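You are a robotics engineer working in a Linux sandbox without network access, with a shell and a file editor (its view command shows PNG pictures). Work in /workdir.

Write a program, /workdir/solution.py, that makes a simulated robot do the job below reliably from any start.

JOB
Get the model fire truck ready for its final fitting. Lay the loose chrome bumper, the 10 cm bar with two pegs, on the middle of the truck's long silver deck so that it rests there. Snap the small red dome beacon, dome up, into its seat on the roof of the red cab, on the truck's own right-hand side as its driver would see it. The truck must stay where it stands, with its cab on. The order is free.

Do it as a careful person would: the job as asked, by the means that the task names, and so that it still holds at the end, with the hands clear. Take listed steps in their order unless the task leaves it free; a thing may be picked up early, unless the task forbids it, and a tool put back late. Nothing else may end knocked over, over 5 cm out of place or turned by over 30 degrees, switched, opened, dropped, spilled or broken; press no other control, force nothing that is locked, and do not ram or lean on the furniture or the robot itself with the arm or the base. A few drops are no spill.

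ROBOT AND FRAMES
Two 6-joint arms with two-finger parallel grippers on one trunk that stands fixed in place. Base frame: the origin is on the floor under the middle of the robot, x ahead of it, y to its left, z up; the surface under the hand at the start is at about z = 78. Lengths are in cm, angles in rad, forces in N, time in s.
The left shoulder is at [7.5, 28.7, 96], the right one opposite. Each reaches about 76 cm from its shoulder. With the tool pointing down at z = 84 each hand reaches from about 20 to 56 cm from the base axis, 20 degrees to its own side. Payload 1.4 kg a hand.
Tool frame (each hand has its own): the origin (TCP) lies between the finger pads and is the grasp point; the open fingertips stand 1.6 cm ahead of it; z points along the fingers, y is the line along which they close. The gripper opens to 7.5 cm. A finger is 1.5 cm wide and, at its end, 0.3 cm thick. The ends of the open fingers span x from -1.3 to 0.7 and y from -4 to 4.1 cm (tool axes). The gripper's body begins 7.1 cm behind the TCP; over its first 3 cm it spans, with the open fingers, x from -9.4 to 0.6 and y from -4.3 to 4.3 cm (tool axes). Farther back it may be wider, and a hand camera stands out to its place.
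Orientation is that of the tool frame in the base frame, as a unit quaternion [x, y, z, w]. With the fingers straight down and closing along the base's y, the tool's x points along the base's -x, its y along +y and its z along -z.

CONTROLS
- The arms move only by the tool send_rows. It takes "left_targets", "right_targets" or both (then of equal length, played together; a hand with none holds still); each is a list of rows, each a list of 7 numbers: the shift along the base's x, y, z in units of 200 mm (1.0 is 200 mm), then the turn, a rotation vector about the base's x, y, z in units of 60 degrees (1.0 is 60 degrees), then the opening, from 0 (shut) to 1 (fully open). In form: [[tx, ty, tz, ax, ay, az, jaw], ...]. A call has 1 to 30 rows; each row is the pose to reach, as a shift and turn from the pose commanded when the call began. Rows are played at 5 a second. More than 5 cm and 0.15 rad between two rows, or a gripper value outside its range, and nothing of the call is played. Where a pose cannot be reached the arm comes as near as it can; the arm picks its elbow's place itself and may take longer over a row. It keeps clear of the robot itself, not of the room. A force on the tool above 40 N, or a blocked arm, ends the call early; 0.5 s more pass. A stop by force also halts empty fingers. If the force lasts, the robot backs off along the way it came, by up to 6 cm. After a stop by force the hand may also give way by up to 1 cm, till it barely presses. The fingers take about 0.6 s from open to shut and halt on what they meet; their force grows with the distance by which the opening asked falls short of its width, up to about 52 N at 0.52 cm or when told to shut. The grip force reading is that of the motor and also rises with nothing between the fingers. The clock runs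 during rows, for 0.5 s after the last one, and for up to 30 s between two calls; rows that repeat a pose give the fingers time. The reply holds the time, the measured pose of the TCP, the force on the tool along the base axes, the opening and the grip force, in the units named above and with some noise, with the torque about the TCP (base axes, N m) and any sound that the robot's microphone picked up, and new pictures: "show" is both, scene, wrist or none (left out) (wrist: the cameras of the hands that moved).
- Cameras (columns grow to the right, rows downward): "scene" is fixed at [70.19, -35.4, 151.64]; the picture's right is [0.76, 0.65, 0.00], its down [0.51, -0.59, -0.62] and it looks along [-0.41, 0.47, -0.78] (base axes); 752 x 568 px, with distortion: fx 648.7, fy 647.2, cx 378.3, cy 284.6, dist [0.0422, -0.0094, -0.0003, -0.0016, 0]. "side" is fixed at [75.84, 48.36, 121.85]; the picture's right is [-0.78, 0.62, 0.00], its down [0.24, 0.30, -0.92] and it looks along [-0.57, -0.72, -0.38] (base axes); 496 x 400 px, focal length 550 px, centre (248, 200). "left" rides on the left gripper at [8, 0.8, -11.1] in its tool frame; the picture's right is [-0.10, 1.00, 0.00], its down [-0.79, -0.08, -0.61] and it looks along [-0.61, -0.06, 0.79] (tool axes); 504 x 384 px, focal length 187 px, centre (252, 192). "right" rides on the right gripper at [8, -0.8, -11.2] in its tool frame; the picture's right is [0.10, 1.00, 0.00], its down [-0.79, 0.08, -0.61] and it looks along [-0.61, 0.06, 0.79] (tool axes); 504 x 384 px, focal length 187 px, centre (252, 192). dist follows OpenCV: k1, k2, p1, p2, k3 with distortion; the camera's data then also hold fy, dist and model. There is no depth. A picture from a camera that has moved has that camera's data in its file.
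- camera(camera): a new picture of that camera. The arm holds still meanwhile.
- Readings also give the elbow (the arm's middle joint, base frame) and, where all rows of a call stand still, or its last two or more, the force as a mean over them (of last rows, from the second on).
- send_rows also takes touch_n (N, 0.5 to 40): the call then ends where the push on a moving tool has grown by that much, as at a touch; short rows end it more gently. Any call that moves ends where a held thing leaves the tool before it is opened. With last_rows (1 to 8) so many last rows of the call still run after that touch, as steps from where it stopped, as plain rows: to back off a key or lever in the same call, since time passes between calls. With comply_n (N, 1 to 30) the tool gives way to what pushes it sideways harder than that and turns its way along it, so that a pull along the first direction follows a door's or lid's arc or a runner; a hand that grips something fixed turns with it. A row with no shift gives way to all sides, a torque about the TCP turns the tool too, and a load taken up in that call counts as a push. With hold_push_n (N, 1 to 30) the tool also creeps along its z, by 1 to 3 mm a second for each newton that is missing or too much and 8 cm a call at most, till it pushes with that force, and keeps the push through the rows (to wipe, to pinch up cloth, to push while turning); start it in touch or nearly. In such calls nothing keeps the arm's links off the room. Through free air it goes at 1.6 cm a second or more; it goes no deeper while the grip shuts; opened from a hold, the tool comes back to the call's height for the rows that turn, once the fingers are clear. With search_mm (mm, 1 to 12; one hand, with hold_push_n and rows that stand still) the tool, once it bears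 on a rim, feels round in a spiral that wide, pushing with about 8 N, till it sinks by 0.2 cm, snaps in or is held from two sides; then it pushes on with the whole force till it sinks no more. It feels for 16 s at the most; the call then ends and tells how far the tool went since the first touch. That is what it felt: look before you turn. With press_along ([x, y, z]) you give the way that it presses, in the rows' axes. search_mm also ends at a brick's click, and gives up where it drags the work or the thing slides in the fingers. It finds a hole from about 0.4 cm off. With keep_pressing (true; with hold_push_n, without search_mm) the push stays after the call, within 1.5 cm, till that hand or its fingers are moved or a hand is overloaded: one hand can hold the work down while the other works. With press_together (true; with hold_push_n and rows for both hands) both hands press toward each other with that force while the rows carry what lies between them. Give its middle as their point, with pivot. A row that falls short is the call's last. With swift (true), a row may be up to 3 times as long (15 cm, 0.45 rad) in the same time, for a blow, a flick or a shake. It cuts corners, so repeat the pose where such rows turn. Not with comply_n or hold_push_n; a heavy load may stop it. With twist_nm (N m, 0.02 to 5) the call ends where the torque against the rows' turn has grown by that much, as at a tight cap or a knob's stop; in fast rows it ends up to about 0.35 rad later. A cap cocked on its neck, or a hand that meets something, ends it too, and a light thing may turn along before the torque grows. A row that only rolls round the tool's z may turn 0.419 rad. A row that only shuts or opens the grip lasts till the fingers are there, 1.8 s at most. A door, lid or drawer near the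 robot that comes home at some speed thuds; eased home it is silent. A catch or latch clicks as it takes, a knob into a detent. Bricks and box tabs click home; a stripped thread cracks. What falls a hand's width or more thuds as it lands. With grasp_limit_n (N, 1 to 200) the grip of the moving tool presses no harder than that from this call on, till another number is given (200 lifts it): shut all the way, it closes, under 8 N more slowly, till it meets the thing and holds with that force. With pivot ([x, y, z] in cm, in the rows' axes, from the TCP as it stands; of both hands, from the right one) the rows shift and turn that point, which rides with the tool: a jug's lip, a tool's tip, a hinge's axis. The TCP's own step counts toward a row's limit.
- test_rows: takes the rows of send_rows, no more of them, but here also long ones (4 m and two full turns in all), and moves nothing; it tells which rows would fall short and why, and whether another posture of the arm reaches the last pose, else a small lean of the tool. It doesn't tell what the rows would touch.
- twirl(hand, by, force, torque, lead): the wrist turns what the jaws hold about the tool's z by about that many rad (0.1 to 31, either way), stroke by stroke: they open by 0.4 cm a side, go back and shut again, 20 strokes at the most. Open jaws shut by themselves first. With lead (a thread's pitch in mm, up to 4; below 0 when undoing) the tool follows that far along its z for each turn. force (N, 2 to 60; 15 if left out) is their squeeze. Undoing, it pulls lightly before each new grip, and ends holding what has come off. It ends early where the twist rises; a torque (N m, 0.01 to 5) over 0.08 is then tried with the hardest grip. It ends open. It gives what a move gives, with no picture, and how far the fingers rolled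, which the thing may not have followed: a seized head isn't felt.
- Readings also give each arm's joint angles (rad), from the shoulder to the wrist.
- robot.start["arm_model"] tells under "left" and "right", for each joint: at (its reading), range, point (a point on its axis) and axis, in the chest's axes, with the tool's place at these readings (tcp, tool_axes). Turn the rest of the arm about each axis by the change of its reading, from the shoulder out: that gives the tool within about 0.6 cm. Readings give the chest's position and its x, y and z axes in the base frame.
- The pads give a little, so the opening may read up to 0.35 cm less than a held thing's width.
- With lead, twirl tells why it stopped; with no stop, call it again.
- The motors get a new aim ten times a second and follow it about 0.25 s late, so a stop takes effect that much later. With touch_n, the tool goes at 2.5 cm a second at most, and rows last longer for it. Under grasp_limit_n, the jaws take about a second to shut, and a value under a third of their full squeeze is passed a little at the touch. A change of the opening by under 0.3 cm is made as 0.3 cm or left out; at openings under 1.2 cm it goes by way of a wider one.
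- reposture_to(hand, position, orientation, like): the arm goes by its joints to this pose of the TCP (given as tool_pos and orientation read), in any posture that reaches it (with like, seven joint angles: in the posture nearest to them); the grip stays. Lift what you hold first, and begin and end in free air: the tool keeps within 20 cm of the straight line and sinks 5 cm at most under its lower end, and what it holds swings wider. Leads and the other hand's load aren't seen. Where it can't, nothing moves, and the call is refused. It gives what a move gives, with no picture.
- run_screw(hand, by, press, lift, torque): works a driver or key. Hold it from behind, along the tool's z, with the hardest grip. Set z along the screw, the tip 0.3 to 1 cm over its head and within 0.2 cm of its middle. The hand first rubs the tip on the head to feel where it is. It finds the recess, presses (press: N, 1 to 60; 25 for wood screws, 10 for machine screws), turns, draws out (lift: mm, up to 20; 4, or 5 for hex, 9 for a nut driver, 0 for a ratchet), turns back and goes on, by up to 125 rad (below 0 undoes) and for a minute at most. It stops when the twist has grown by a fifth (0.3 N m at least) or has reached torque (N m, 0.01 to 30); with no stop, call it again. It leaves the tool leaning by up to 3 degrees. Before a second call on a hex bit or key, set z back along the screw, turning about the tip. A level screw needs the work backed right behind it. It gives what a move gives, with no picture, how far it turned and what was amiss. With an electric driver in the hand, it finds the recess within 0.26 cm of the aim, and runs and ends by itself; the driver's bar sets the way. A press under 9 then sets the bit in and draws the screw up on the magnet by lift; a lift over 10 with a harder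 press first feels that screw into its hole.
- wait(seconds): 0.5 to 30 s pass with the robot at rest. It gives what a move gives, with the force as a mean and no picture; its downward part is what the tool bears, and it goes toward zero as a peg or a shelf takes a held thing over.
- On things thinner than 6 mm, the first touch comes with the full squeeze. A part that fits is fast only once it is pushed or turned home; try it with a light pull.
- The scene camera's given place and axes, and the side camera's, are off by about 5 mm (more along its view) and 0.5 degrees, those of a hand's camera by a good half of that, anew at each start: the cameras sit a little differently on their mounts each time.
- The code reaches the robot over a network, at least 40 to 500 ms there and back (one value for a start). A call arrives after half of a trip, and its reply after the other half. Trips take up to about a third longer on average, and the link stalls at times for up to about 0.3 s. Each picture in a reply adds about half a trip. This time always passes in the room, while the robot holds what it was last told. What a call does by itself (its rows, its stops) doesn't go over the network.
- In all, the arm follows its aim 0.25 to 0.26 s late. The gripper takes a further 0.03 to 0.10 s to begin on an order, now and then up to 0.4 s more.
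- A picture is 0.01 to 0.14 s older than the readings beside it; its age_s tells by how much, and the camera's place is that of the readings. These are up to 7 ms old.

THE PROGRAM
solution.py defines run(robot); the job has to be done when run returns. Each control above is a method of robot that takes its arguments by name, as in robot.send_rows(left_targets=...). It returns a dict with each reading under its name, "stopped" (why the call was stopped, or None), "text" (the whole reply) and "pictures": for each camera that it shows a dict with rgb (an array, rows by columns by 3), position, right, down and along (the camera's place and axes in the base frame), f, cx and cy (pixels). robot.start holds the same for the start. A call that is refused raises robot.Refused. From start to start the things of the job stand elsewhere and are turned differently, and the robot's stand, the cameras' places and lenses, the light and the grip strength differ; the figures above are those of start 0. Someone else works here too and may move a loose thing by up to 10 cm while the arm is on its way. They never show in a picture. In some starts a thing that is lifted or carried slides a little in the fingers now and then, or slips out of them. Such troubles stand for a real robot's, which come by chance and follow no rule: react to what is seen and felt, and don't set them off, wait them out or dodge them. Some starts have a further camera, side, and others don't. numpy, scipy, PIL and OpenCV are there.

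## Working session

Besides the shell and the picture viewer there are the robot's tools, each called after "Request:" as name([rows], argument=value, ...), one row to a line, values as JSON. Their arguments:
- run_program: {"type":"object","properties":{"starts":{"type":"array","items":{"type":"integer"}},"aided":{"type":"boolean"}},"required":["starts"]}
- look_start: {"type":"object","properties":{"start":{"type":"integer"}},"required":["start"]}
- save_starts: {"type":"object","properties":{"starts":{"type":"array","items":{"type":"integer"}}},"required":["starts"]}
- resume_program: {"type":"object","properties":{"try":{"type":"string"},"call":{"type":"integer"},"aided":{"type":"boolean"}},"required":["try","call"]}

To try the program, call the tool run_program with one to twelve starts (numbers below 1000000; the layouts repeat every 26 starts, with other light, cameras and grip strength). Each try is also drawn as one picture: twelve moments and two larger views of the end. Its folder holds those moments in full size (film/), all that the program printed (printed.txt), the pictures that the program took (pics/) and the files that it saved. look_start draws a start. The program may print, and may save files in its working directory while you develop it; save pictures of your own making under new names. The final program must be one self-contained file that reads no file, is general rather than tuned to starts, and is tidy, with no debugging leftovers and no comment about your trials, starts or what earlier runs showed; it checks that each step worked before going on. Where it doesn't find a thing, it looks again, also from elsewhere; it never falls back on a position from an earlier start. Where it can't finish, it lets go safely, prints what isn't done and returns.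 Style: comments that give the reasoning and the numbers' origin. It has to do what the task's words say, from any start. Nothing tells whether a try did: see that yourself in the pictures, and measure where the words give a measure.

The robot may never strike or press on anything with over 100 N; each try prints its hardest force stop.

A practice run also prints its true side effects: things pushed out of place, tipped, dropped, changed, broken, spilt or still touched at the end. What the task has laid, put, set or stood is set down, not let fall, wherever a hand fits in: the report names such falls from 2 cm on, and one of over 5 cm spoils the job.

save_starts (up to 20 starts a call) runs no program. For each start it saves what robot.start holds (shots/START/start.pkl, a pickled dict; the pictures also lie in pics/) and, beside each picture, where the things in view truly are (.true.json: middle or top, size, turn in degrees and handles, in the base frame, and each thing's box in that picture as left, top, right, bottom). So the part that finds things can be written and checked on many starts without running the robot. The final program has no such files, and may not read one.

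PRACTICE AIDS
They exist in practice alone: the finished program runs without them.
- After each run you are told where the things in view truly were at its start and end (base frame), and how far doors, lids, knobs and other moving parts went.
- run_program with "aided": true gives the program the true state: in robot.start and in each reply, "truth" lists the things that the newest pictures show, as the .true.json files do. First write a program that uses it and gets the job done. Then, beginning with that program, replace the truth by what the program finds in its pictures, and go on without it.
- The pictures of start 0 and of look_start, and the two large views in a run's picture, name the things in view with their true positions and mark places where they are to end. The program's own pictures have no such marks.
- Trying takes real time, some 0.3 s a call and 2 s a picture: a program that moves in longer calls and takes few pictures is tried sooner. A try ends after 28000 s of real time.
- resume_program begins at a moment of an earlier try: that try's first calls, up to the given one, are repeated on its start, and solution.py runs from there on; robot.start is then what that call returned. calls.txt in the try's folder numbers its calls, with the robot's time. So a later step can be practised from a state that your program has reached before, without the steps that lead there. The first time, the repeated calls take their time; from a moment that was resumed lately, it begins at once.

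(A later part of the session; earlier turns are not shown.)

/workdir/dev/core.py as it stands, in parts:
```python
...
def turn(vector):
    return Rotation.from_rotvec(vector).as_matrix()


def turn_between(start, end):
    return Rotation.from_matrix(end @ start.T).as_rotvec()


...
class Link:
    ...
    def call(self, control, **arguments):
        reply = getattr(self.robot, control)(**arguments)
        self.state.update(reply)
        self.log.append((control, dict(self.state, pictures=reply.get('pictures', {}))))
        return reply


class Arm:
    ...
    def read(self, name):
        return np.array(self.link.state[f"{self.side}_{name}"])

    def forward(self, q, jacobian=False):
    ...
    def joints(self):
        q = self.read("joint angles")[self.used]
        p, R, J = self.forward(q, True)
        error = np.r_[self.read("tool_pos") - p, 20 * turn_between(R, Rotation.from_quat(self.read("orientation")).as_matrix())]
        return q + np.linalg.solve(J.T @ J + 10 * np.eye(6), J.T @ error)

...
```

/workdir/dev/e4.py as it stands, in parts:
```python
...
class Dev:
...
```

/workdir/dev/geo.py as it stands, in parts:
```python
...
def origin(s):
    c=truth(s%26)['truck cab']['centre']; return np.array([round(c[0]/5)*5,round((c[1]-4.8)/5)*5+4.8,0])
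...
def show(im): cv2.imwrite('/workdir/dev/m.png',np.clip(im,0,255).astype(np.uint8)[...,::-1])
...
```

View /workdir/dev/m.png

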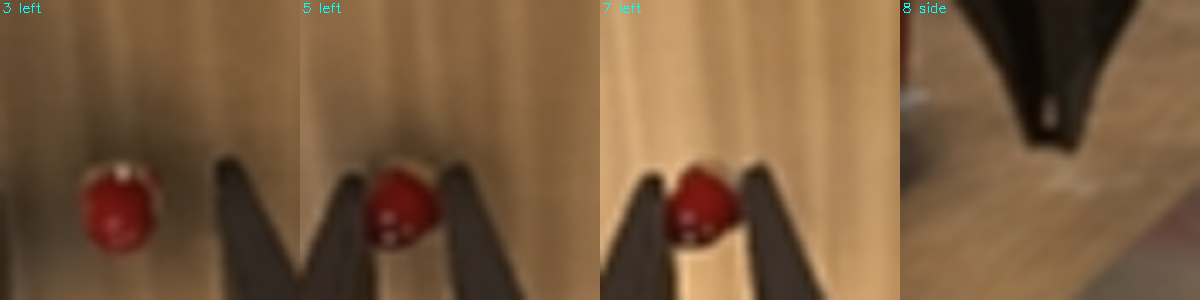

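```bash
cd /workdir/dev; cat > e7.py <<'E'
def run(robot):
    d=Dev(robot); a=d.a
    try:
        d.o=geo.origin(5); bump=np.array([11.8,-23,79]); a.jaw=2.5/7.5
        d.dp=np.array([0,-.18,.13]); d.dR=turn(np.radians([-2.34,-.73,-.47]))
        aim=a.joints()+a.lead
        print(aim); print(a.forward(aim,True)[2][:3]/100)
        def send(path,aim0):
            p0,R0=a.forward(aim0); rows=[]
            for q in path:
                p,R=a.forward(q); rows.append([*((p-p0)/20),*(turn_between(R0,R)/(np.pi/3)),a.jaw])
            return d.link.call('send_rows',left_targets=np.array(rows).tolist())
        rng=np.random.default_rng(0)
        for D,n in ((np.array([15,45,25,-25,25,25]),3),(np.array([15,45,25,-25,25,25]),7),(np.array([15,45,25,-25,25,25]),14),(np.array([15,50,-25,-25,25,25]),7)):
            print('D',D,n,a.forward(aim-D/1000)[0]-a.forward(aim)[0]); cur=aim
            for k in range(6):
                new=aim+rng.normal(size=6)*.002*(k>2)*(k<5)
                send([new-D/1000]*2+[new-D/1000*(1-i/n) for i in range(1,n+1)]+[new],cur); cur=new
                q=a.joints(); print(np.round(1000*(new-q),1),a.read('tool_pos')-a.forward(new)[0])
    finally:
        pickle.dump(d.link.log,open('log.pkl','wb'))
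E
cat core.py e4.py e7.py > ../solution.py; cat ../runs/007_start5/calls.txt | tr '\n' ';'
```

```text
1 2.2 s send_rows;2 4.0 s send_rows;3 4.1 s camera;4 10.6 s send_rows;5 10.7 s camera;6 13.6 s send_rows;7 13.7 s camera;8 17.6 s send_rows;9 17.6 s camera;10 21.5 s send_rows;11 22.5 s send_rows;12 23.5 s send_rows;13 24.5 s send_rows;14 24.6 s camera;15 27.8 s send_rows;16 27.9 s camera;17 31.1 s send_rows;18 32.1 s send_rows;19 33.1 s send_rows;20 34.1 s send_rows;21 34.2 s camera;22 36.1 s camera;23 36.2 s camera;
```

Request:
resume_program(try="007_start5", call=14)

```text
start 5: the program ran to its end; ended at 90 s after 24 calls; force stops 0; side effects: none; picture: runs/009_start5/film.png
truly, at the start (base frame, cm): chrome bumper middle [51.8, -8.2, 79.4], turned 76.0 degrees; truck deck top [40.2, -3.8, 83.8], turned -90.0 degrees; truck cab middle [40.0, 14.8, 83.8], turned -90.0 degrees; boom rest middle [40.0, 7.3, 85.1], turned -90.0 degrees; front left wheel middle [35.8, 12.5, 80.1], turned to -0.0 degrees (shut 0.0, open 360.0); front right wheel middle [44.2, 12.5, 80.1], turned to -0.0 degrees (shut 0.0, open 360.0); model fire truck middle [39.9, -2.9, 82.1], turned -90.0 degrees; roof beacon middle [52.0, 12.0, 78.6], turned -90.0 degrees; rear left wheel middle [36.5, -15.4, 80.1], turned to -0.0 degrees (shut 0.0, open 360.0); rear right wheel middle [43.4, -15.4, 80.1], turned to -0.0 degrees (shut 0.0, open 360.0); wax tin middle [60.5, -43.0, 78.7], turned -90.0 degrees; dusting brush middle [55.7, -63.4, 78.5], turned -89.0 degrees; cement brush middle [59.5, -61.1, 78.3], turned -92.0 degrees; wide paint brush middle [63.0, -61.2, 78.4], turned -86.0 degrees
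truly, at the end (base frame, cm): chrome bumper middle [51.8, -8.2, 79.4], turned 76.0 degrees; truck deck top [40.2, -3.8, 83.8], turned -90.0 degrees; truck cab middle [40.0, 14.8, 83.8], turned -90.0 degrees; roof beacon middle [52.0, 12.0, 78.6], turned -90.0 degrees; front right wheel middle [44.2, 12.5, 80.1], turned to -0.0 degrees (shut 0.0, open 360.0); boom rest middle [40.0, 7.3, 85.1], turned -90.0 degrees; model fire truck middle [39.9, -2.9, 82.1], turned -90.0 degrees; rear right wheel middle [43.4, -15.4, 80.1], turned to -0.0 degrees (shut 0.0, open 360.0); rear left wheel middle [36.5, -15.4, 80.1], turned to -0.0 degrees (shut 0.0, open 360.0); model fire axe middle [83.1, -6.2, 78.4], turned -90.0 degrees; paper towel middle [88.3, 9.6, 78.3], its own corners [[77.6, 22.6, 78.3], [78.6, -4.1, 78.7], [99.0, -4.0, 78.3], [98.1, 23.5, 78.3]], 100% lying open; model fire axe middle [83.7, -6.9, 78.4], turned -90.0 degrees; tub lid middle [84.9, 30.5, 78.6], turned -90.0 degrees; paper towel middle [90.3, 10.6, 78.4], its own corners [[80.8, 24.3, 78.4], [79.3, -2.7, 78.4], [99.7, -3.6, 78.4], [101.0, 24.7, 78.3]], 100% lying open; model fire axe middle [85.2, -8.5, 78.4], turned -90.0 degrees; model fire axe middle [85.7, -9.3, 78.4], turned -90.0 degrees
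truly, parts that move: front left wheel turns from 0 (shut) to 360 (open) degrees: -0 at the start, -0 to -0 on the way, -0 at the end; front right wheel turns from 0 (shut) to 360 (open) degrees: -0 at the start, -0 to -0 on the way, -0 at the end; rear left wheel turns from 0 (shut) to 360 (open) degrees: -0 at the start, -0 to -0 on the way, -0 at the end; rear right wheel turns from 0 (shut) to 360 (open) degrees: -0 at the start, -0 to -0 on the way, -0 at the end; magnifier head turns from -15 (shut) to 60 (open) degrees: -0 at the start, -0 to -0 on the way, -0 at the end
[ 0.39  1.09  0.81  1.23  1.41 -1.19]
[[-0.18 -0.13 -0.25 -0.23  0.07 -0.04]
 [-0.46  0.05  0.1   0.09  0.16  0.  ]
 [-0.   -0.47 -0.24  0.01  0.01  0.  ]]
D [ 15  45  25 -25  25  25] 3 [0.78 0.07 2.75]
[  2.1  20.    7.6 -12.5   2.7   9.2] [ 0.22 -0.01  1.14]
[ 3.  22.2  3.2 -8.4  3.4  4.4] [0.22 0.02 1.13]
[ 3.5 25.7 -1.5 -5.6  4.2  7.5] [0.23 0.03 1.18]
[ 3.2 33.9 -8.7 -0.3  3.7  9.8] [0.29 0.   1.39]
[  2.6  30.4 -15.2   2.4   4.1  10.7] [0.14 0.03 1.07]
[ 1.8 27.1 -4.9  0.1  5.9  6.8] [ 0.25 -0.1   1.16]
D [ 15  45  25 -25  25  25] 7 [0.78 0.07 2.75]
[  2.9  29.7 -10.7   2.1   3.2   6.7] [0.22 0.02 1.14]
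[ 2.8 32.5 -7.   0.8  7.3  6.1] [ 0.29 -0.09  1.36]
[ 1.9 32.7 -6.7 -1.7  6.6  8.2] [ 0.24 -0.1   1.38]
[ 1.1 24.  -1.7 -4.5  4.8  6.6] [ 0.17 -0.09  1.09]
[ 3.  30.9 -6.5  1.3  8.1  9.5] [ 0.3  -0.1   1.29]
[ 2.1 27.5 -5.2 -2.4  6.9 11.7] [ 0.22 -0.08  1.17]
D [ 15  45  25 -25  25  25] 14 [0.78 0.07 2.75]
[  1.6  36.3 -13.2   4.8   3.7   4.9] [ 0.27 -0.08  1.39]
[  2.   35.7 -12.4   4.1   3.6   5.2] [ 0.27 -0.06  1.38]
[ 2.4 26.9 -3.8 -4.9  4.3  9.2] [ 0.19 -0.01  1.18]
[  3.7  35.7 -11.2   3.    6.2  11. ] [ 0.32 -0.03  1.41]
[  2.4  20.8   2.5 -10.9   5.2   8. ] [ 0.12 -0.    1.05]
[  1.9  35.3 -13.6   5.    5.5   8.1] [ 0.26 -0.09  1.33]
D [ 15  50 -25 -25  25  25] 7 [-0.35  0.52  1.75]
[  2.   37.  -22.7   3.6   6.1   4.6] [ 0.01 -0.    1.19]
[ 3.7 28.3 -5.1 -9.4 10.9  9.4] [ 0.06 -0.01  1.21]
[  1.7  32.2 -16.5  -1.1   4.5   3.3] [-0.    0.02  1.12]
[  1.1  31.9 -12.6  -7.3   5.1  11.5] [-0.04 -0.    1.2 ]
[ 2.7 27.7 -8.2 -3.4  3.8  6.1] [0.12 0.03 1.11]
[  2.4  30.7 -12.6   2.9   5.1   7.7] [ 0.2  -0.03  1.14]
```

```bash
cd /workdir/dev; cat > g1.py <<'E'
from geo import *
ims=[]
def crop(rgb,u,v): return cv2.resize(cv2.getRectSubPix(rgb,(50,50),(u,v)),(350,350),interpolation=cv2.INTER_CUBIC)
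L=pickle.load(open('../runs/005_start0/log.pkl','rb'))
r=L[4][1]['pictures']['left']['rgb']; ims+=[crop(r,203.,186.),crop(r,312.,180.)]
L=pickle.load(open('../runs/004_start0/log.pkl','rb'))
ims+=[crop(L[5][1]['pictures']['left']['rgb'],256.,185.)]
L=pickle.load(open('../runs/005_start0/log.pkl','rb'))
r=L[24][1]['pictures']['right']['rgb']; ims+=[crop(r,205.,135.)]
im=np.hstack(ims); show(255*(im/255.)**.6)
E
python3 g1.py
```

```text
(no output)
```

View /workdir/dev/m.png

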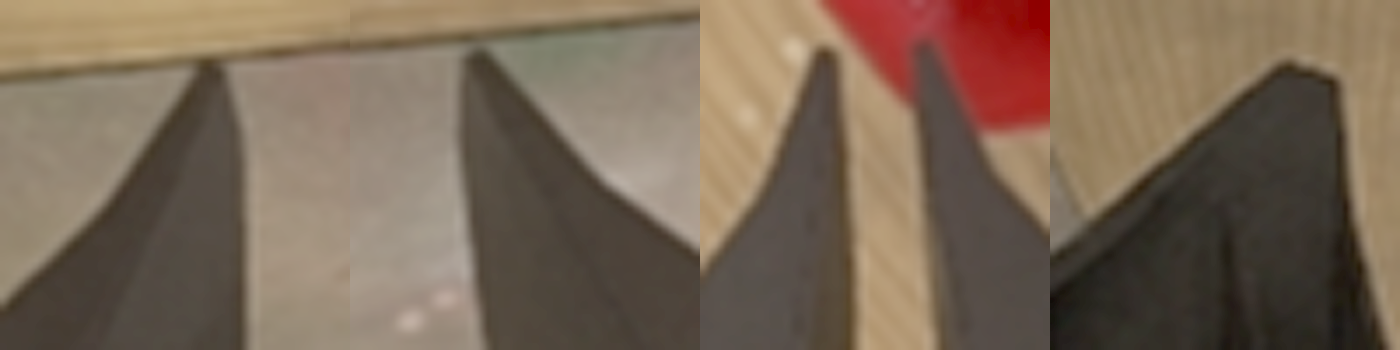

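```bash
cd /workdir; ls; ls dev runs; cat dev/core.py
```

```text
dev
pics
runs
shots
solution.py
start0
dev:
__pycache__
a.txt
b.txt
cams_004_start0.pkl
cams_005_start0.pkl
core.py
crop.py
e1.py
e2.py
e3.py
e4.py
e5.py
e6.py
e7.py
f1.py
g1.py
geo.py
kin.py
list.py
m.png
m1.png
mont.py
o0.png
o1.png
o1.py
o2.png
o2.py
o3.py
o4.py
o5.py
o6.py
o7.py
o8.py
ortho.pkl
ortho2.pkl
p1.py
xlib.py
zoom.py

runs:
003_start8
004_start0
005_start0
006_start1
007_start5
008_start5
009_start5
import numpy as np
from scipy.spatial.transform import Rotation

DOWN = np.diag([-1.0, 1.0, -1.0])
FULL_OPEN = 7.5
DEAD_BAND = np.array([3, 13, 6, 5, 3, 6]) * 1e-3


def turn(vector):
    return Rotation.from_rotvec(vector).as_matrix()


def turn_between(start, end):
    return Rotation.from_matrix(end @ start.T).as_rotvec()


def attitude(yaw, pitch=0.0, roll=0.0):
    return Rotation.from_euler("ZYX", [yaw, -pitch, roll], degrees=True).as_matrix() @ DOWN


class Link:
    def __init__(self, robot):
        self.robot = robot
        self.state = dict(robot.start)
        self.log = []

    def call(self, control, **arguments):
        reply = getattr(self.robot, control)(**arguments)
        self.state.update(reply)
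        self.log.append((control, dict(self.state, pictures=reply.get('pictures', {}))))
        return reply


class Arm:
    def __init__(self, link, side):
        self.link, self.side = link, side
        model = link.state["arm_model"][side]
        chest = Rotation.from_matrix(np.transpose(link.state["chest axes"])).as_matrix()
        origin = np.array(link.state["chest position"])
        self.used = np.linalg.norm(model["axis"], axis=1) > 0.5
        self.rest = np.array(model["at"])[self.used]
        self.low, self.high = np.array(model["range"])[self.used].T
        self.points = np.array(model["point"])[self.used] @ chest.T + origin
        self.axes = np.array(model["axis"])[self.used] @ chest.T
        self.axes /= np.linalg.norm(self.axes, axis=1, keepdims=True)
        self.rest_tcp = chest @ model["tcp"] + origin
        self.rest_axes = Rotation.from_matrix(chest @ np.transpose(model["tool_axes"])).as_matrix()
        self.lead = np.zeros(6)
        self.jaw = 1.0

    def read(self, name):
        return np.array(self.link.state[f"{self.side}_{name}"])

    def forward(self, q, jacobian=False):
        steps = turn(self.axes * (q - self.rest)[:, None])
        R, t = np.eye(3), np.zeros(3)
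        points, axes = np.empty((6, 3)), np.empty((6, 3))
        for j in range(6):
            points[j], axes[j] = R @ self.points[j] + t, R @ self.axes[j]
            R = R @ steps[j]
            t = points[j] - R @ self.points[j]
        p, R = R @ self.rest_tcp + t, R @ self.rest_axes
        if jacobian:
            return p, R, np.vstack([np.cross(axes, p - points).T, 20 * axes.T])
        return p, R

    def inverse(self, p, R, q, margin=0.03):
        low, high = self.low + margin, self.high - margin
        low[2] = 0.30 + margin
        q = np.clip(q, low, high)
        for _ in range(25):
            p_now, R_now, J = self.forward(q, True)
            error = np.r_[p - p_now, 20 * turn_between(R_now, R)]
            if np.linalg.norm(error) < 0.002:
                return q
            step = np.linalg.solve(J.T @ J + 0.02 * np.eye(6), J.T @ error)
            q = np.clip(q + step / max(1, np.abs(step).max() / 0.4), low, high)
        return None

    def joints(self):
        q = self.read("joint angles")[self.used]
        p, R, J = self.forward(q, True)
        error = np.r_[self.read("tool_pos") - p, 20 * turn_between(R, Rotation.from_quat(self.read("orientation")).as_matrix())]
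        return q + np.linalg.solve(J.T @ J + 10 * np.eye(6), J.T @ error)

    def pose(self):
        return self.forward(self.joints())

    def play(self, path, opening=None, hold=1, **options):
        """path: joint vectors"""
        start = self.joints()
        aim0 = start + self.lead
        p0, R0 = self.forward(aim0)
        if opening is not None:
            self.jaw = float(np.clip(opening / FULL_OPEN, 0, 1))
        rows, last, lead = [], start, self.lead
        for q in path:
            moving = np.abs(q - last) > 4e-4
            lead = np.where(moving, np.sign(q - last) * DEAD_BAND, lead)
            last = np.where(moving, q, last)
            p, R = self.forward(last + lead)
            rows.append([*((p - p0) / 20), *(turn_between(R0, R) / (np.pi / 3)), self.jaw])
        rows += [rows[-1]] * hold
        reply = self.link.call("send_rows", **{f"{self.side}_targets": np.array(rows).tolist()}, **options)
        self.lead = np.clip(last + lead - self.joints(), -1.3 * DEAD_BAND, 1.3 * DEAD_BAND)
        return reply

    def line(self, p, R, step=1.5):
        q = self.joints()
        p0, R0 = self.forward(q)
        swing = turn_between(R0, R)
        n = int(max(1, np.ceil(np.linalg.norm(p - p0) / step), np.ceil(np.linalg.norm(swing) / 0.09)))
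        path = []
        for k in range(1, n + 1):
            q = self.inverse(p0 + (p - p0) * k / n, turn(swing * k / n) @ R0, q, 0.0)
            if q is None:
                return None
            path.append(q)
        return path

    def swing(self, goal):
        q = self.joints()
        n = int(np.ceil(np.abs(goal - q).max() / 0.02)) + 1
        fine = [q + (goal - q) * k / n for k in range(1, n + 1)]
        path, (p0, R0) = [], self.forward(q)
        for q in fine:
            p, R = self.forward(q)
            if np.linalg.norm(p - p0) > 2.0 or np.linalg.norm(turn_between(R0, R)) > 0.07 or q is fine[-1]:
                path.append(q)
                p0, R0 = p, R
        return path

    def follow(self, path, **options):
        while len(path) > 24:
            self.play(path[:24], hold=0)
            path = path[24:]
        return self.play(path, **options)
```

```bash
cd /workdir; cat dev/e4.py dev/e6.py dev/e7.py; cat dev/geo.py
```

```text
import sys, pickle
sys.path.insert(0,'/workdir/dev')
import geo
np.set_printoptions(precision=2,suppress=True,linewidth=200)
class Dev:
    def __init__(s,robot,h='left'):
        s.link=Link(robot); s.a=Arm(s.link,h); s.h=h
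        s.T,s.TM,_=pickle.load(open('/workdir/dev/ortho.pkl','rb'))
        s.dp=np.zeros(3); s.dR=np.eye(3); s.o=None
    def truth(s,name):
        return {t['name']:t for t in s.link.state['truth']}.get(name)
    def look(s,bump=None):
        rep=s.link.call('camera',camera=s.h); c=geo.Cam(rep['pictures'][s.h],s.o)
        p,R=s.a.pose(); p=p-s.o; mp=R.T@(c.p-p); mR=R.T@c.R
        c.R=R@s.dR@mR; c.p=p+s.dp+R@s.dR@mp
        q=geo.hand_align(c,s.T,s.TM,bump)
        if q>.75:
            Rt=c.R@mR.T; s.dR=R.T@Rt; s.dp=c.p-Rt@mp-p
        print('   look q %.2f'%q,'dp',s.dp,'dR',np.degrees(Rotation.from_matrix(s.dR).as_rotvec()),'true tcp',p+s.dp)
        s.c=c; return c
    def go(s,p,R,joint=False,settle=0,step=1.5,**kw):
        p=np.array(p)+s.o-s.dp; R=R@s.dR.T
        for i in range(1+settle):
            path=None if joint and i==0 else s.a.line(p,R,step)
            if path is None:
                q=s.a.inverse(p,R,s.a.joints()); assert q is not None,'unreachable'
                path=s.a.swing(q)
            rep=s.a.follow(path,**kw); p1,R1=s.a.pose()
            print('go',p-s.o+s.dp,'err',p1-p,np.degrees(turn_between(R,R1)),'F',s.a.read('wrist_force'),'w',s.a.read('gripper_width'),rep['stopped'],extra(rep))
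            if np.linalg.norm(p1-p)<.06 or rep['stopped']: break
        return rep
def extra(rep):
    return [l for l in rep['text'].split('\n') if not l.startswith(('left_','right_','chest','time_s','left joints','right joints'))]
def bea(d):
    t=d.truth('roof beacon'); c=d.truth('truck cab')
    if t: print('   beacon',np.array(t['centre'])-d.o,'tilt',t['tilt'],t['foot_top_z'],'cab',c and (np.array(c['centre'])-d.o,c['yaw'],c['tilt']))
    return t and np.array(t['centre'])-d.o
def run(robot):
    print([k for k in robot.start])
    if 'arm_model' not in robot.start: robot.start['arm_model']=geo.start(5)['arm_model']
    d=Dev(robot); a=d.a
    try:
        d.o=geo.origin(5); bump=np.array([11.8,-23,79]); a.jaw=2.5/7.5
        d.dp=np.array([0,-.18,.13]); d.dR=turn(np.radians([-2.34,-.73,-.47]))
        R=attitude(-90,10); B=np.array([12.1,-2.8,78.]); tip=np.array([.35,0,1.6])
        d.go(B+[0,0,.4]-R@tip,R,settle=2,step=.3); d.look(bump); bea(d)
        r=a.play([a.joints()],opening=0,hold=7,grasp_limit_n=20); print(a.read('gripper_width'),a.read('grasp_force'),extra(r)); d.look(bump); bea(d)
        d.go(B+[0,0,3]-R@tip,R,step=.5); d.look(bump); bea(d)
        d.link.call('camera',camera='side')
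        d.go(B+[-2,0,13]-R@tip,R); d.look(bump); bea(d)
        d.go(np.array([2.7,-1.6,89.5])-R@tip,R); d.look(bump); bea(d)
        d.link.call('camera',camera='side'); d.link.call('camera',camera='scene')
    finally:
        pickle.dump(d.link.log,open('log.pkl','wb'))
def run(robot):
    d=Dev(robot); a=d.a
    try:
        d.o=geo.origin(5); bump=np.array([11.8,-23,79]); a.jaw=2.5/7.5
        d.dp=np.array([0,-.18,.13]); d.dR=turn(np.radians([-2.34,-.73,-.47]))
        aim=a.joints()+a.lead
        print(aim); print(a.forward(aim,True)[2][:3]/100)
        def send(path,aim0):
            p0,R0=a.forward(aim0); rows=[]
            for q in path:
                p,R=a.forward(q); rows.append([*((p-p0)/20),*(turn_between(R0,R)/(np.pi/3)),a.jaw])
            return d.link.call('send_rows',left_targets=np.array(rows).tolist())
        rng=np.random.default_rng(0)
        for D,n in ((np.array([15,45,25,-25,25,25]),3),(np.array([15,45,25,-25,25,25]),7),(np.array([15,45,25,-25,25,25]),14),(np.array([15,50,-25,-25,25,25]),7)):
            print('D',D,n,a.forward(aim-D/1000)[0]-a.forward(aim)[0]); cur=aim
            for k in range(6):
                new=aim+rng.normal(size=6)*.002*(k>2)*(k<5)
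                send([new-D/1000]*2+[new-D/1000*(1-i/n) for i in range(1,n+1)]+[new],cur); cur=new
                q=a.joints(); print(np.round(1000*(new-q),1),a.read('tool_pos')-a.forward(new)[0])
    finally:
        pickle.dump(d.link.log,open('log.pkl','wb'))
import pickle, json, glob, numpy as np, cv2
from scipy.spatial.transform import Rotation as Rot
from scipy.optimize import least_squares
np.set_printoptions(precision=2,suppress=True,linewidth=200)
class Cam:
    def __init__(s,d,shift=(0,0,0)):
        s.rgb=d['rgb']; s.p=np.array(d['position'],float)-np.array(shift,float)
        s.R=Rot.from_matrix(np.array([d['right'],d['down'],d['along']]).T).as_matrix()
        s.f=np.array([d['f'],d.get('fy',d['f'])]); s.c=np.array([d['cx'],d['cy']])-.5
        s.dist=np.array(d.get('dist',np.zeros(5)),float); s.p0=s.p.copy(); s.R0=s.R.copy()
    def proj(s,P,p=None,R=None):
        q=(np.asarray(P)-(s.p if p is None else p))@(s.R if R is None else R)
        z=np.maximum(q[...,2],1e-3); x=q[...,0]/z; y=q[...,1]/z
        if s.dist.any():
            k1,k2,p1,p2,k3=s.dist; r2=np.minimum(x*x+y*y,1.5); g=1+r2*(k1+r2*(k2+r2*k3))
            x,y=x*g+2*p1*x*y+p2*(r2+2*x*x), y*g+p1*(r2+2*y*y)+2*p2*x*y
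        return np.stack([x,y],-1)*s.f+s.c
    def ray(s,uv):
        uv=np.asarray(uv,float); K=np.array([[s.f[0],0,s.c[0]],[0,s.f[1],s.c[1]],[0,0,1]])
        n=cv2.undistortPoints(uv.reshape(-1,1,2),K,s.dist).reshape(uv.shape)
        d=np.concatenate([n,np.ones(n.shape[:-1]+(1,))],-1)@s.R.T
        return d/np.linalg.norm(d,axis=-1,keepdims=True)
    def onz(s,uv,z):
        d=s.ray(uv); return s.p+d*((z-s.p[2])/d[...,2])[...,None]
    def warp(s,P,img=None,interp=cv2.INTER_CUBIC):
        uv=s.proj(P).astype(np.float32); h,w=s.rgb.shape[:2]
        ok=(uv[...,0]>1)&(uv[...,0]<w-2)&(uv[...,1]>1)&(uv[...,1]<h-2)&(((P-s.p)@s.R[:,2])>0)
        return cv2.remap(s.rgb if img is None else img,uv[...,0],uv[...,1],interp),ok
def truth(s):
    T={}
    for f in glob.glob(f'/workdir/shots/{s}/pics/*.true.json'):
        for t in json.load(open(f))['things']: T[t['name']]=t
    return T
def origin(s):
    c=truth(s%26)['truck cab']['centre']; return np.array([round(c[0]/5)*5,round((c[1]-4.8)/5)*5+4.8,0])
def start(s): return pickle.load(open(f'/workdir/shots/{s}/start.pkl','rb'))
X0,X1,Y0,Y1,RES=-9,45,-70,45,.1
GX,GY=np.meshgrid(np.arange(X0,X1,RES),np.arange(Y0,Y1,RES),indexing='ij')
GRID=np.stack([GX,GY,np.full_like(GX,78.)],-1)
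def hp(im,a=1.0,b=8):
    g=np.log(im.astype(np.float32)+12)
    return cv2.GaussianBlur(g,(0,0),a)-cv2.GaussianBlur(g,(0,0),b)

ZMAT=78.26
def heights():
    G=GRID.copy(); G[...,2]=np.where((GX>14.6)&(GY<27.2)&(GY>-49.5),ZMAT,78.); return G
def hit_box(p,P,lo,hi):
    d=P-p; 
    with np.errstate(all='ignore'):
        a=(np.array(lo)-p)/d; b=(np.array(hi)-p)/d
    t0=np.minimum(a,b).max(-1); t1=np.maximum(a,b).min(-1)
    return (t0<t1)&(t0<1)&(t1>0)
def table_mask(c,P,im,ok,bump=None):
    m=ok&(P[...,0]>-6)&~hit_box(c.p,P,[-6,-42,77],[6,-5,85.8])&~hit_box(c.p,P,[-6,-9,77],[6,6.5,88.3])
    m&=(P[...,0]<38)&(P[...,1]<30)&(P[...,1]>-56)
    if bump is not None: m&=np.hypot(P[...,0]-bump[0],P[...,1]-bump[1])>7
    m&=np.hypot(P[...,0]-12,P[...,1]+2.8)>1.8
    g=cv2.GaussianBlur(im.astype(np.float32),(0,0),1.5); v=g.max(-1)
    if m.sum()<10: return m
    ref=np.percentile(v[m],75)
    bad=(v<.5*ref)|((g[...,0]<1.03*g[...,2])&(g[...,2]<1.3*g[...,0])&((v<.62*ref)|(v>1.35*ref)))
    bad=cv2.morphologyEx(bad.astype(np.uint8),cv2.MORPH_OPEN,np.ones((5,5)))
    return m&~(cv2.dilate(bad,np.ones((13,13)))>0)
def nblur(g,m,s):
    m=m.astype(np.float32); return cv2.GaussianBlur(g*m[...,None],(0,0),s)/(cv2.GaussianBlur(m,(0,0),s)[...,None]+1e-4)
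def feat(g,m,a): return nblur(g,m,a)-nblur(g,m,3*a+3)
def align(c,T,TM,levels=((4,8),(2,4),(2,2),(1,1.2)),bump=None,its=6,maxd=1e9):
    H=heights(); L=np.log(c.rgb.astype(np.float32)+12)
    for st,sig in levels:
        P=H[::st,::st]; t=cv2.GaussianBlur(T,(0,0),st*.4)[::st,::st] if st>1 else T
        for it in range(its):
            Ls=L
            g,ok=c.warp(P,Ls)
            if it in (0,3):
                im,_=c.warp(P); m=table_mask(c,P,im,ok,bump)&TM[::st,::st]&(np.linalg.norm(P-c.p,axis=-1)<maxd)
                if m.sum()<300: return -1,m
                ft=feat(t,m,sig/st); me=cv2.erode(m.astype(np.uint8),np.ones((3,3)))>0
                gx=np.gradient(ft,axis=0)[me]/(RES*st); gy=np.gradient(ft,axis=1)[me]/(RES*st); Q=P[me]; ft=ft[me]
            fi=feat(g,m&ok,sig/st)[me]
            gain=(fi*ft).sum()/(ft*ft).sum(); gain=np.clip(gain,.4,1.6); r=fi-gain*ft
            d=Q-c.p; D=np.zeros((len(Q),3,6)); D[:,:,:3]=np.eye(3)
            for k in range(3): D[:,:,3+k]=np.cross(np.eye(3)[k],d)
            D=D-d[:,:,None]/d[:,2][:,None,None]*D[:,2:3,:]
            J=gain*(gx[:,:,None]*D[:,None,0,:]+gy[:,:,None]*D[:,None,1,:])
            sc=1.5*np.median(abs(r))+1e-5; w=1/(1+((r*r).mean(1)/(3*sc)**2))
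            J=J.reshape(-1,6); r=r.reshape(-1); w=np.repeat(w,3)
            A=(J*w[:,None]).T@J; dx=np.linalg.solve(A+1e-6*np.diag(np.diag(A)),J.T@(w*r))
            c.p=c.p+dx[:3]; c.R=Rot.from_rotvec(dx[3:]).as_matrix()@c.R
            if np.abs(D@dx).mean()<.002 and it>0: break
    w=w.reshape(-1,3)
    return float((w*fi*ft).sum()/np.sqrt((w*fi*fi).sum()*(w*ft*ft).sum())),m
def scene_cams():
    T,TM,C=pickle.load(open('/workdir/dev/ortho.pkl','rb')); out=[]
    for s,(p,R,q) in C.items():
        c=Cam(start(s)['pictures']['scene'],origin(s)); c.p,c.R,c.q,c.s=p,R,q,s
        c.bump=np.array(truth(s%26)['chrome bumper']['centre'])-origin(s); out.append(c)
    return out
def plane(x0,x1,y0,y1,z,res):
    a,b=np.meshgrid(np.arange(x0,x1,res),np.arange(y0,y1,res),indexing='ij'); return np.stack([a,b,np.full_like(a,z)],-1)
def ticks(im,x0,y0,res,step=1,col=(0,255,255)):
    im=np.ascontiguousarray(np.clip(im,0,255).astype(np.uint8)); h,w=im.shape[:2]
    for y in np.arange(np.ceil(y0/step)*step,y0+w*res,step):
        u=int(round((y-y0)/res)); cv2.line(im,(u,0),(u,6),col); cv2.putText(im,f'{y:g}',(u-6,17),0,.35,col)
    for x in np.arange(np.ceil(x0/step)*step,x0+h*res,step):
        v=int(round((x-x0)/res)); cv2.line(im,(0,v),(6,v),col); cv2.putText(im,f'{x:g}',(8,v+4),0,.35,col)
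    return im
def show(im): cv2.imwrite('/workdir/dev/m.png',np.clip(im,0,255).astype(np.uint8)[...,::-1])
def hand_align(c,T,TM,bump,tries=((0,0,0),(2,0,0),(-2,0,0),(0,2,0),(0,-2,0),(3,3,0),(-3,3,0),(3,-3,0),(-3,-3,0))):
    best=(-2,c.p,c.R); p0,R0=c.p.copy(),c.R.copy()
    for w in tries:
        c.p=p0.copy(); c.R=Rot.from_rotvec(np.radians(w)).as_matrix()@R0
        try: q,m=align(c,T,TM,((6,14),(4,8),(3,4),(2,2)),bump,its=8,maxd=55)
        except Exception: continue
        if q>best[0]: best=(q,c.p,c.R)
        if q>.85: break
    _,c.p,c.R=best
    c.q,m=align(c,T,TM,((1,1.5),),bump,its=4,maxd=50)
    return c.q
def build(cs):
    H=heights(); S=np.zeros(H.shape,np.float32); W=np.zeros(H.shape[:2],np.float32)
    for c in cs:
        im,ok=c.warp(H); m=table_mask(c,H,im,ok,c.bump); g=np.log(im.astype(np.float32)+12)
        w=np.minimum(cv2.distanceTransform(m.astype(np.uint8),cv2.DIST_L2,3)/30,1)
        S+=(g-nblur(g,m,40))*w[...,None]; W+=w
    return S/(W[...,None]+1e-6),W>.2
```

View /workdir/start0/pics/000_scene.png

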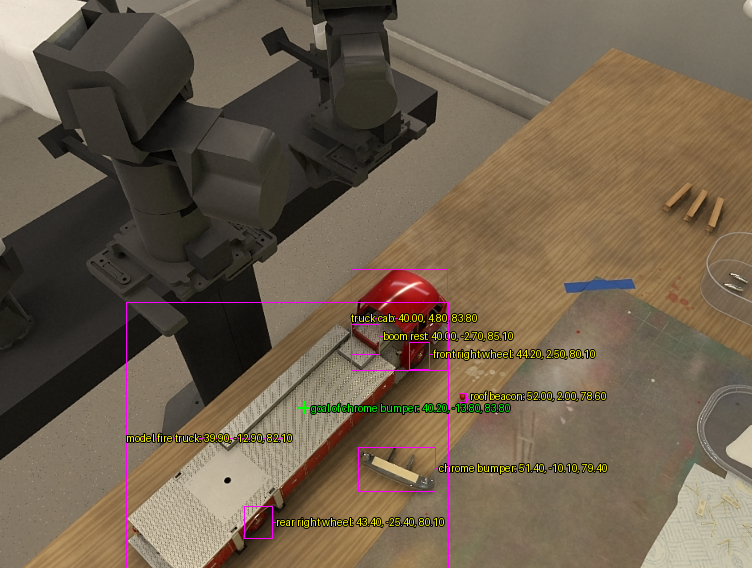

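View /workdir/runs/005_start0/pics/009_left.png

```text
The path /workdir/runs/005_start0/pics/009_left.png does not exist. Please provide a valid path.
```

```bash
cd /workdir; cat dev/p1.py; cat dev/zoom.py; ls runs/005_start0/pics runs/008_start5 runs/008_start5/pics; cat shots/0/pics/*scene*.true.json | head -c 2500
```

```text
from kin import *
import pickle
np.set_printoptions(precision=2,suppress=True,linewidth=200)
d=pickle.load(open('../shots/0/start.pkl','rb')); K={h:Kin(d,h) for h in ('left','right')}
def pts(h,w):
    P=[]
    for z,x0,x1,t in ((1.6,-.1,.7,.3),(0,-1.3,.7,.6),(-2.5,-3,.7,1.4),(-5,-7,.7,2.2)):
        for x in np.linspace(x0,x1,4):
            for s in (-1,1): P.append([x,s*(w/2+t),z,0])
    for x in np.linspace(-9.4,.6,5):
        for y in (-4.3,0,4.3): P.append([x,y,-7.1,0])
    for x in (0,3,6): P.append([x,0,-13,.7])
    P.append([8.6,.8 if h=='left' else -.8,-11.9,1.7])
    return np.array(P)
BOX=np.array([[[-5,-5.6,78],[5,5.6,87.6]],[[-5,-40.4,78],[5,-5,84]],[[-2.2,-8,78],[2.2,-5,86.5]],[[-5,-28,78],[-2.5,-8,85.4]]])
def clear(h,p,R,o,w):
    P=pts(h,w); Q=P[:,:3]@R.T+p-o
    dd=np.maximum(np.maximum(BOX[:,None,0]-Q,Q-BOX[:,None,1]),0)
    return (np.linalg.norm(dd,axis=-1)-P[:,3]).min()
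for cab,b in (((40,4.8),(52,2)),((40,14.8),(52,12)),((45,9.8),(57,7)),((45,14.8),(57,12)),((50,14.8),(62,12))):
    o=np.array([*cab,0]); print(cab,b)
    for h in ('left',):
      for yaw in range(-150,121,15):
        best=[]
        for pitch in range(-15,50,5):
            for roll in sorted(range(-30,31,5),key=abs):
                R=ori(yaw,pitch,roll); p=np.array([*b,78.3])-R@[.3,0,1.6]
                c=clear(h,p,R,o,2.5)
                if c<1.5: continue
                k=K[h]; 
                if np.hypot(*(p+R@[-4.4,0,-20]-k.pt[0])[:2])>58: continue
                q,e=k.ik(p,R,np.array([.4,1.2,.6,1.1,1.57,np.clip(np.radians(yaw+20),-2,2)]))
                if e<.05 and q[2]>.45 and (np.minimum(q-k.rng[:,0],k.rng[:,1]-q)>.08).all(): best.append((abs(roll)+.2*abs(pitch),pitch,roll,round(c,1),q)); break
        if best: print('  ',h,yaw,*min(best,key=lambda t:t[0])[1:])
import sys; from geo import *
L=pickle.load(open(f'/workdir/runs/{sys.argv[1]}/log.pkl','rb')); ims=[]; H=int(sys.argv[2]) if len(sys.argv)>2 else 30; S=300
for i,(c,r) in enumerate(L):
    for k,p in r['pictures'].items():
        c=Cam(p); u=np.round(c.proj(np.array(r['left_tool_pos'])-[0,0,1.6])).astype(int) if k not in('left','right') else (256 if k=='left' else 248,165)
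        im=cv2.resize(cv2.getRectSubPix(c.rgb,(2*H,2*H),(float(u[0]),float(u[1]))),(S,S),interpolation=cv2.INTER_CUBIC); cv2.putText(im,f'{i} {k}',(2,12),0,.45,(0,255,255)); ims.append(im)
if len(sys.argv)>3: ims=eval('ims['+sys.argv[3]+']')
n=min(5,len(ims)); ims+=[ims[0]*0]*(-len(ims)%n)
show(np.vstack([np.hstack(ims[i:i+n]) for i in range(0,len(ims),n)]))
runs/005_start0/pics:
000_left.json
000_left.png
000_right.json
000_right.png
000_scene.json
000_scene.png
000_side.json
000_side.png
002_left.json
002_left.png
003_left.json
003_left.png
005_left.json
005_left.png
006_left.json
006_left.png
007_left.json
007_left.png
008_left.json
008_left.png
010_left.json
010_left.png
011_left.json
011_left.png
013_left.json
013_left.png
014_left.json
014_left.png
015_left.json
015_left.png
017_left.json
017_left.png
018_left.json
018_left.png
019_left.json
019_left.png
020_left.json
020_left.png
022_left.json
022_left.png
023_left.json
023_left.png
024_left.json
024_left.png
025_left.json
025_left.png
027_left.json
027_left.png
028_left.json
028_left.png
029_left.json
029_left.png
029_scene.json
029_scene.png
030_right.json
030_right.png
030_scene.json
030_scene.png
031_right.json
031_right.png
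031_scene.json
031_scene.png
032_left.json
032_left.png
033_left.json
033_left.png
034_right.json
034_right.png
035_left.json
035_left.png
036_right.json
036_right.png

runs/008_start5:
calls.txt
film
film.png
log.pkl
pics
printed.txt
solution.py

runs/008_start5/pics:
028_scene.json
028_scene.png
032_left.json
032_left.png
035_left.json
035_left.png
037_left.json
037_left.png
038_side.json
038_side.png
{"time_s": 0.0, "things": [{"name": "chrome bumper", "centre": [51.4, -10.1, 79.4], "size": [3.7, 9.6, 2.5], "yaw": 105.0, "tilt": 2, "foot_top_z": [78.0, 80.8], "box": [358, 447, 435, 491]}, {"name": "truck deck", "top": [40.2, -13.8, 83.8], "size": [15.0, 5.0], "yaw": -90.0}, {"name": "truck cab", "centre": [40.0, 4.8, 83.8], "size": [11.1, 9.9, 7.6], "yaw": -90.0, "tilt": 0, "foot_top_z": [80.0, 87.6], "box": [351, 269, 447, 370]}, {"name": "front left wheel", "centre": [35.8, 2.5, 80.1], "moves": "turns", "axis": [1.0, 0.0, 0.0], "pivot": [35.8, 2.5, 80.1], "now": -0.0, "shut_open": [0.0, 360.0]}, {"name": "boom rest", "centre": [40.0, -2.7, 85.1], "size": [0.3, 4.2, 2.7], "yaw": -90.0, "tilt": 0, "foot_top_z": [83.8, 86.5], "box": [351, 324, 379, 354]}, {"name": "model fire truck", "centre": [39.9, -12.9, 82.1], "size": [45.2, 10.1, 6.6], "yaw": -90.0, "tilt": 0, "foot_top_z": [78.7, 85.4], "box": [126, 302, 448, 572]}, {"name": "rear left wheel", "centre": [36.5, -25.4, 80.1], "moves": "turns", "axis": [1.0, 0.0, 0.0], "pivot": [36.5, -25.4, 80.1], "now": -0.0, "shut_open": [0.0, 360.0]}, {"name": "front right wheel", "centre": [44.2, 2.5, 80.1], "moves": "turns", "axis": [1.0, 0.0, 0.0], "pivot": [44.2, 2.5, 80.1], "now": -0.0, "shut_open": [0.0, 360.0], "box": [409, 342, 429, 369]}, {"name": "rear right wheel", "centre": [43.4, -25.4, 80.1], "moves": "turns", "axis":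 [1.0, 0.0, 0.0], "pivot": [43.4, -25.4, 80.1], "now": -0.0, "shut_open": [0.0, 360.0], "box": [244, 506, 272, 538]}, {"name": "roof beacon", "centre": [52.0, 2.0, 78.6], "size": [0.9, 0.9, 1.2], "yaw": -90.0, "tilt": 0, "foot_top_z": [78.0, 79.2], "box": [459, 393, 466, 402]}]}
```

```bash
cd /workdir/dev; python3 -c "
import cv2,numpy as np
ims=[cv2.imread(f'../runs/005_start0/pics/{i:03d}_left.png') for i in (7,8,10,11)]
cv2.imwrite('m.png',np.vstack([np.hstack(ims[:2]),np.hstack(ims[2:])]))"; cat ../runs/005_start0/calls.txt | cut -c1-150 | head -20; cat ../runs/008_start5/printed.txt | cut -c1-260
```

```text
1 2.0 s send_rows
2 4.1 s send_rows
3 5.8 s send_rows
4 7.5 s send_rows
5 9.0 s send_rows
6 10.3 s send_rows
7 11.7 s send_rows
8 14.0 s send_rows
9 17.3 s send_rows
10 19.6 s send_rows
11 21.9 s send_rows
12 23.6 s send_rows
13 25.6 s send_rows
14 26.7 s send_rows
15 28.4 s send_rows
16 29.9 s send_rows
17 31.1 s send_rows
18 33.6 s send_rows
19 34.7 s send_rows
20 36.5 s send_rows
['stopped', 'text', 'time_s', 'left_tool_pos', 'left_orientation', 'left_wrist_force', 'left_moment', 'left_gripper_width', 'left_grasp_force', 'left_joint angles', 'left_elbow', 'right_tool_pos', 'right_orientation', 'right_wrist_force', 'right_moment', 'righ
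go [12.1  -2.87 80.04] err [ 0.12 -0.03 -0.28] [-0.05 -0.08  0.11] F [-6.6  2.3  1.2] w 2.53 None []
go [12.1  -2.87 80.04] err [ 0.04 -0.14 -0.24] [-0.07 -0.14 -0.29] F [ 6.5 -3.6  0.5] w 2.52 None []
go [12.1  -2.87 80.04] err [-0.1   0.03 -0.2 ] [0.1  0.37 0.07] F [ 0.2 -0.1 -0.6] w 2.52 None []
   look q 0.92 dp [-0.05 -0.25  0.11] dR [-2.27 -0.73 -0.36] true tcp [11.94 -2.91 79.82]
   beacon [12.  -2.8 78.6] tilt 0 [78.0, 79.2] cab (array([ 0. ,  0. , 83.8]), -90.0, 0)
0.9 32.8 []
   look q 0.93 dp [-0.06 -0.26  0.07] dR [-2.28 -0.73 -0.36] true tcp [11.86 -2.85 79.79]
   beacon [11.7 -2.8 78.5] tilt 34 [77.8, 79.3] cab (array([ 0. ,  0. , 83.8]), -90.0, 0)
go [12.1  -2.87 82.64] err [-0.2   0.07 -0.45] [ 0.26  0.74 -0.16] F [ 7.5 -3.2 -2.2] w 0.9 None []
   look q 0.94 dp [-0.1  -0.29  0.06] dR [-2.24 -0.7  -0.36] true tcp [11.86 -2.83 82.18]
   beacon [11.7 -2.8 80.9] tilt 34 [80.1, 81.6] cab (array([ 0. ,  0. , 83.8]), -90.0, 0)
Traceback (most recent call last):
  File "solution.py", line 187, in run
    d.go(B+[-2,0,13]-R@tip,R); d.look(bump); bea(d)
    ~~~~^^^^^^^^^^^^^^^^^^^^^
  File "solution.py", line 163, in go
    q=s.a.inverse(p,R,s.a.joints()); assert q is not None,'unreachable'
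                                            ^^^^^^^^^^^^^
AssertionError: unreachable
```

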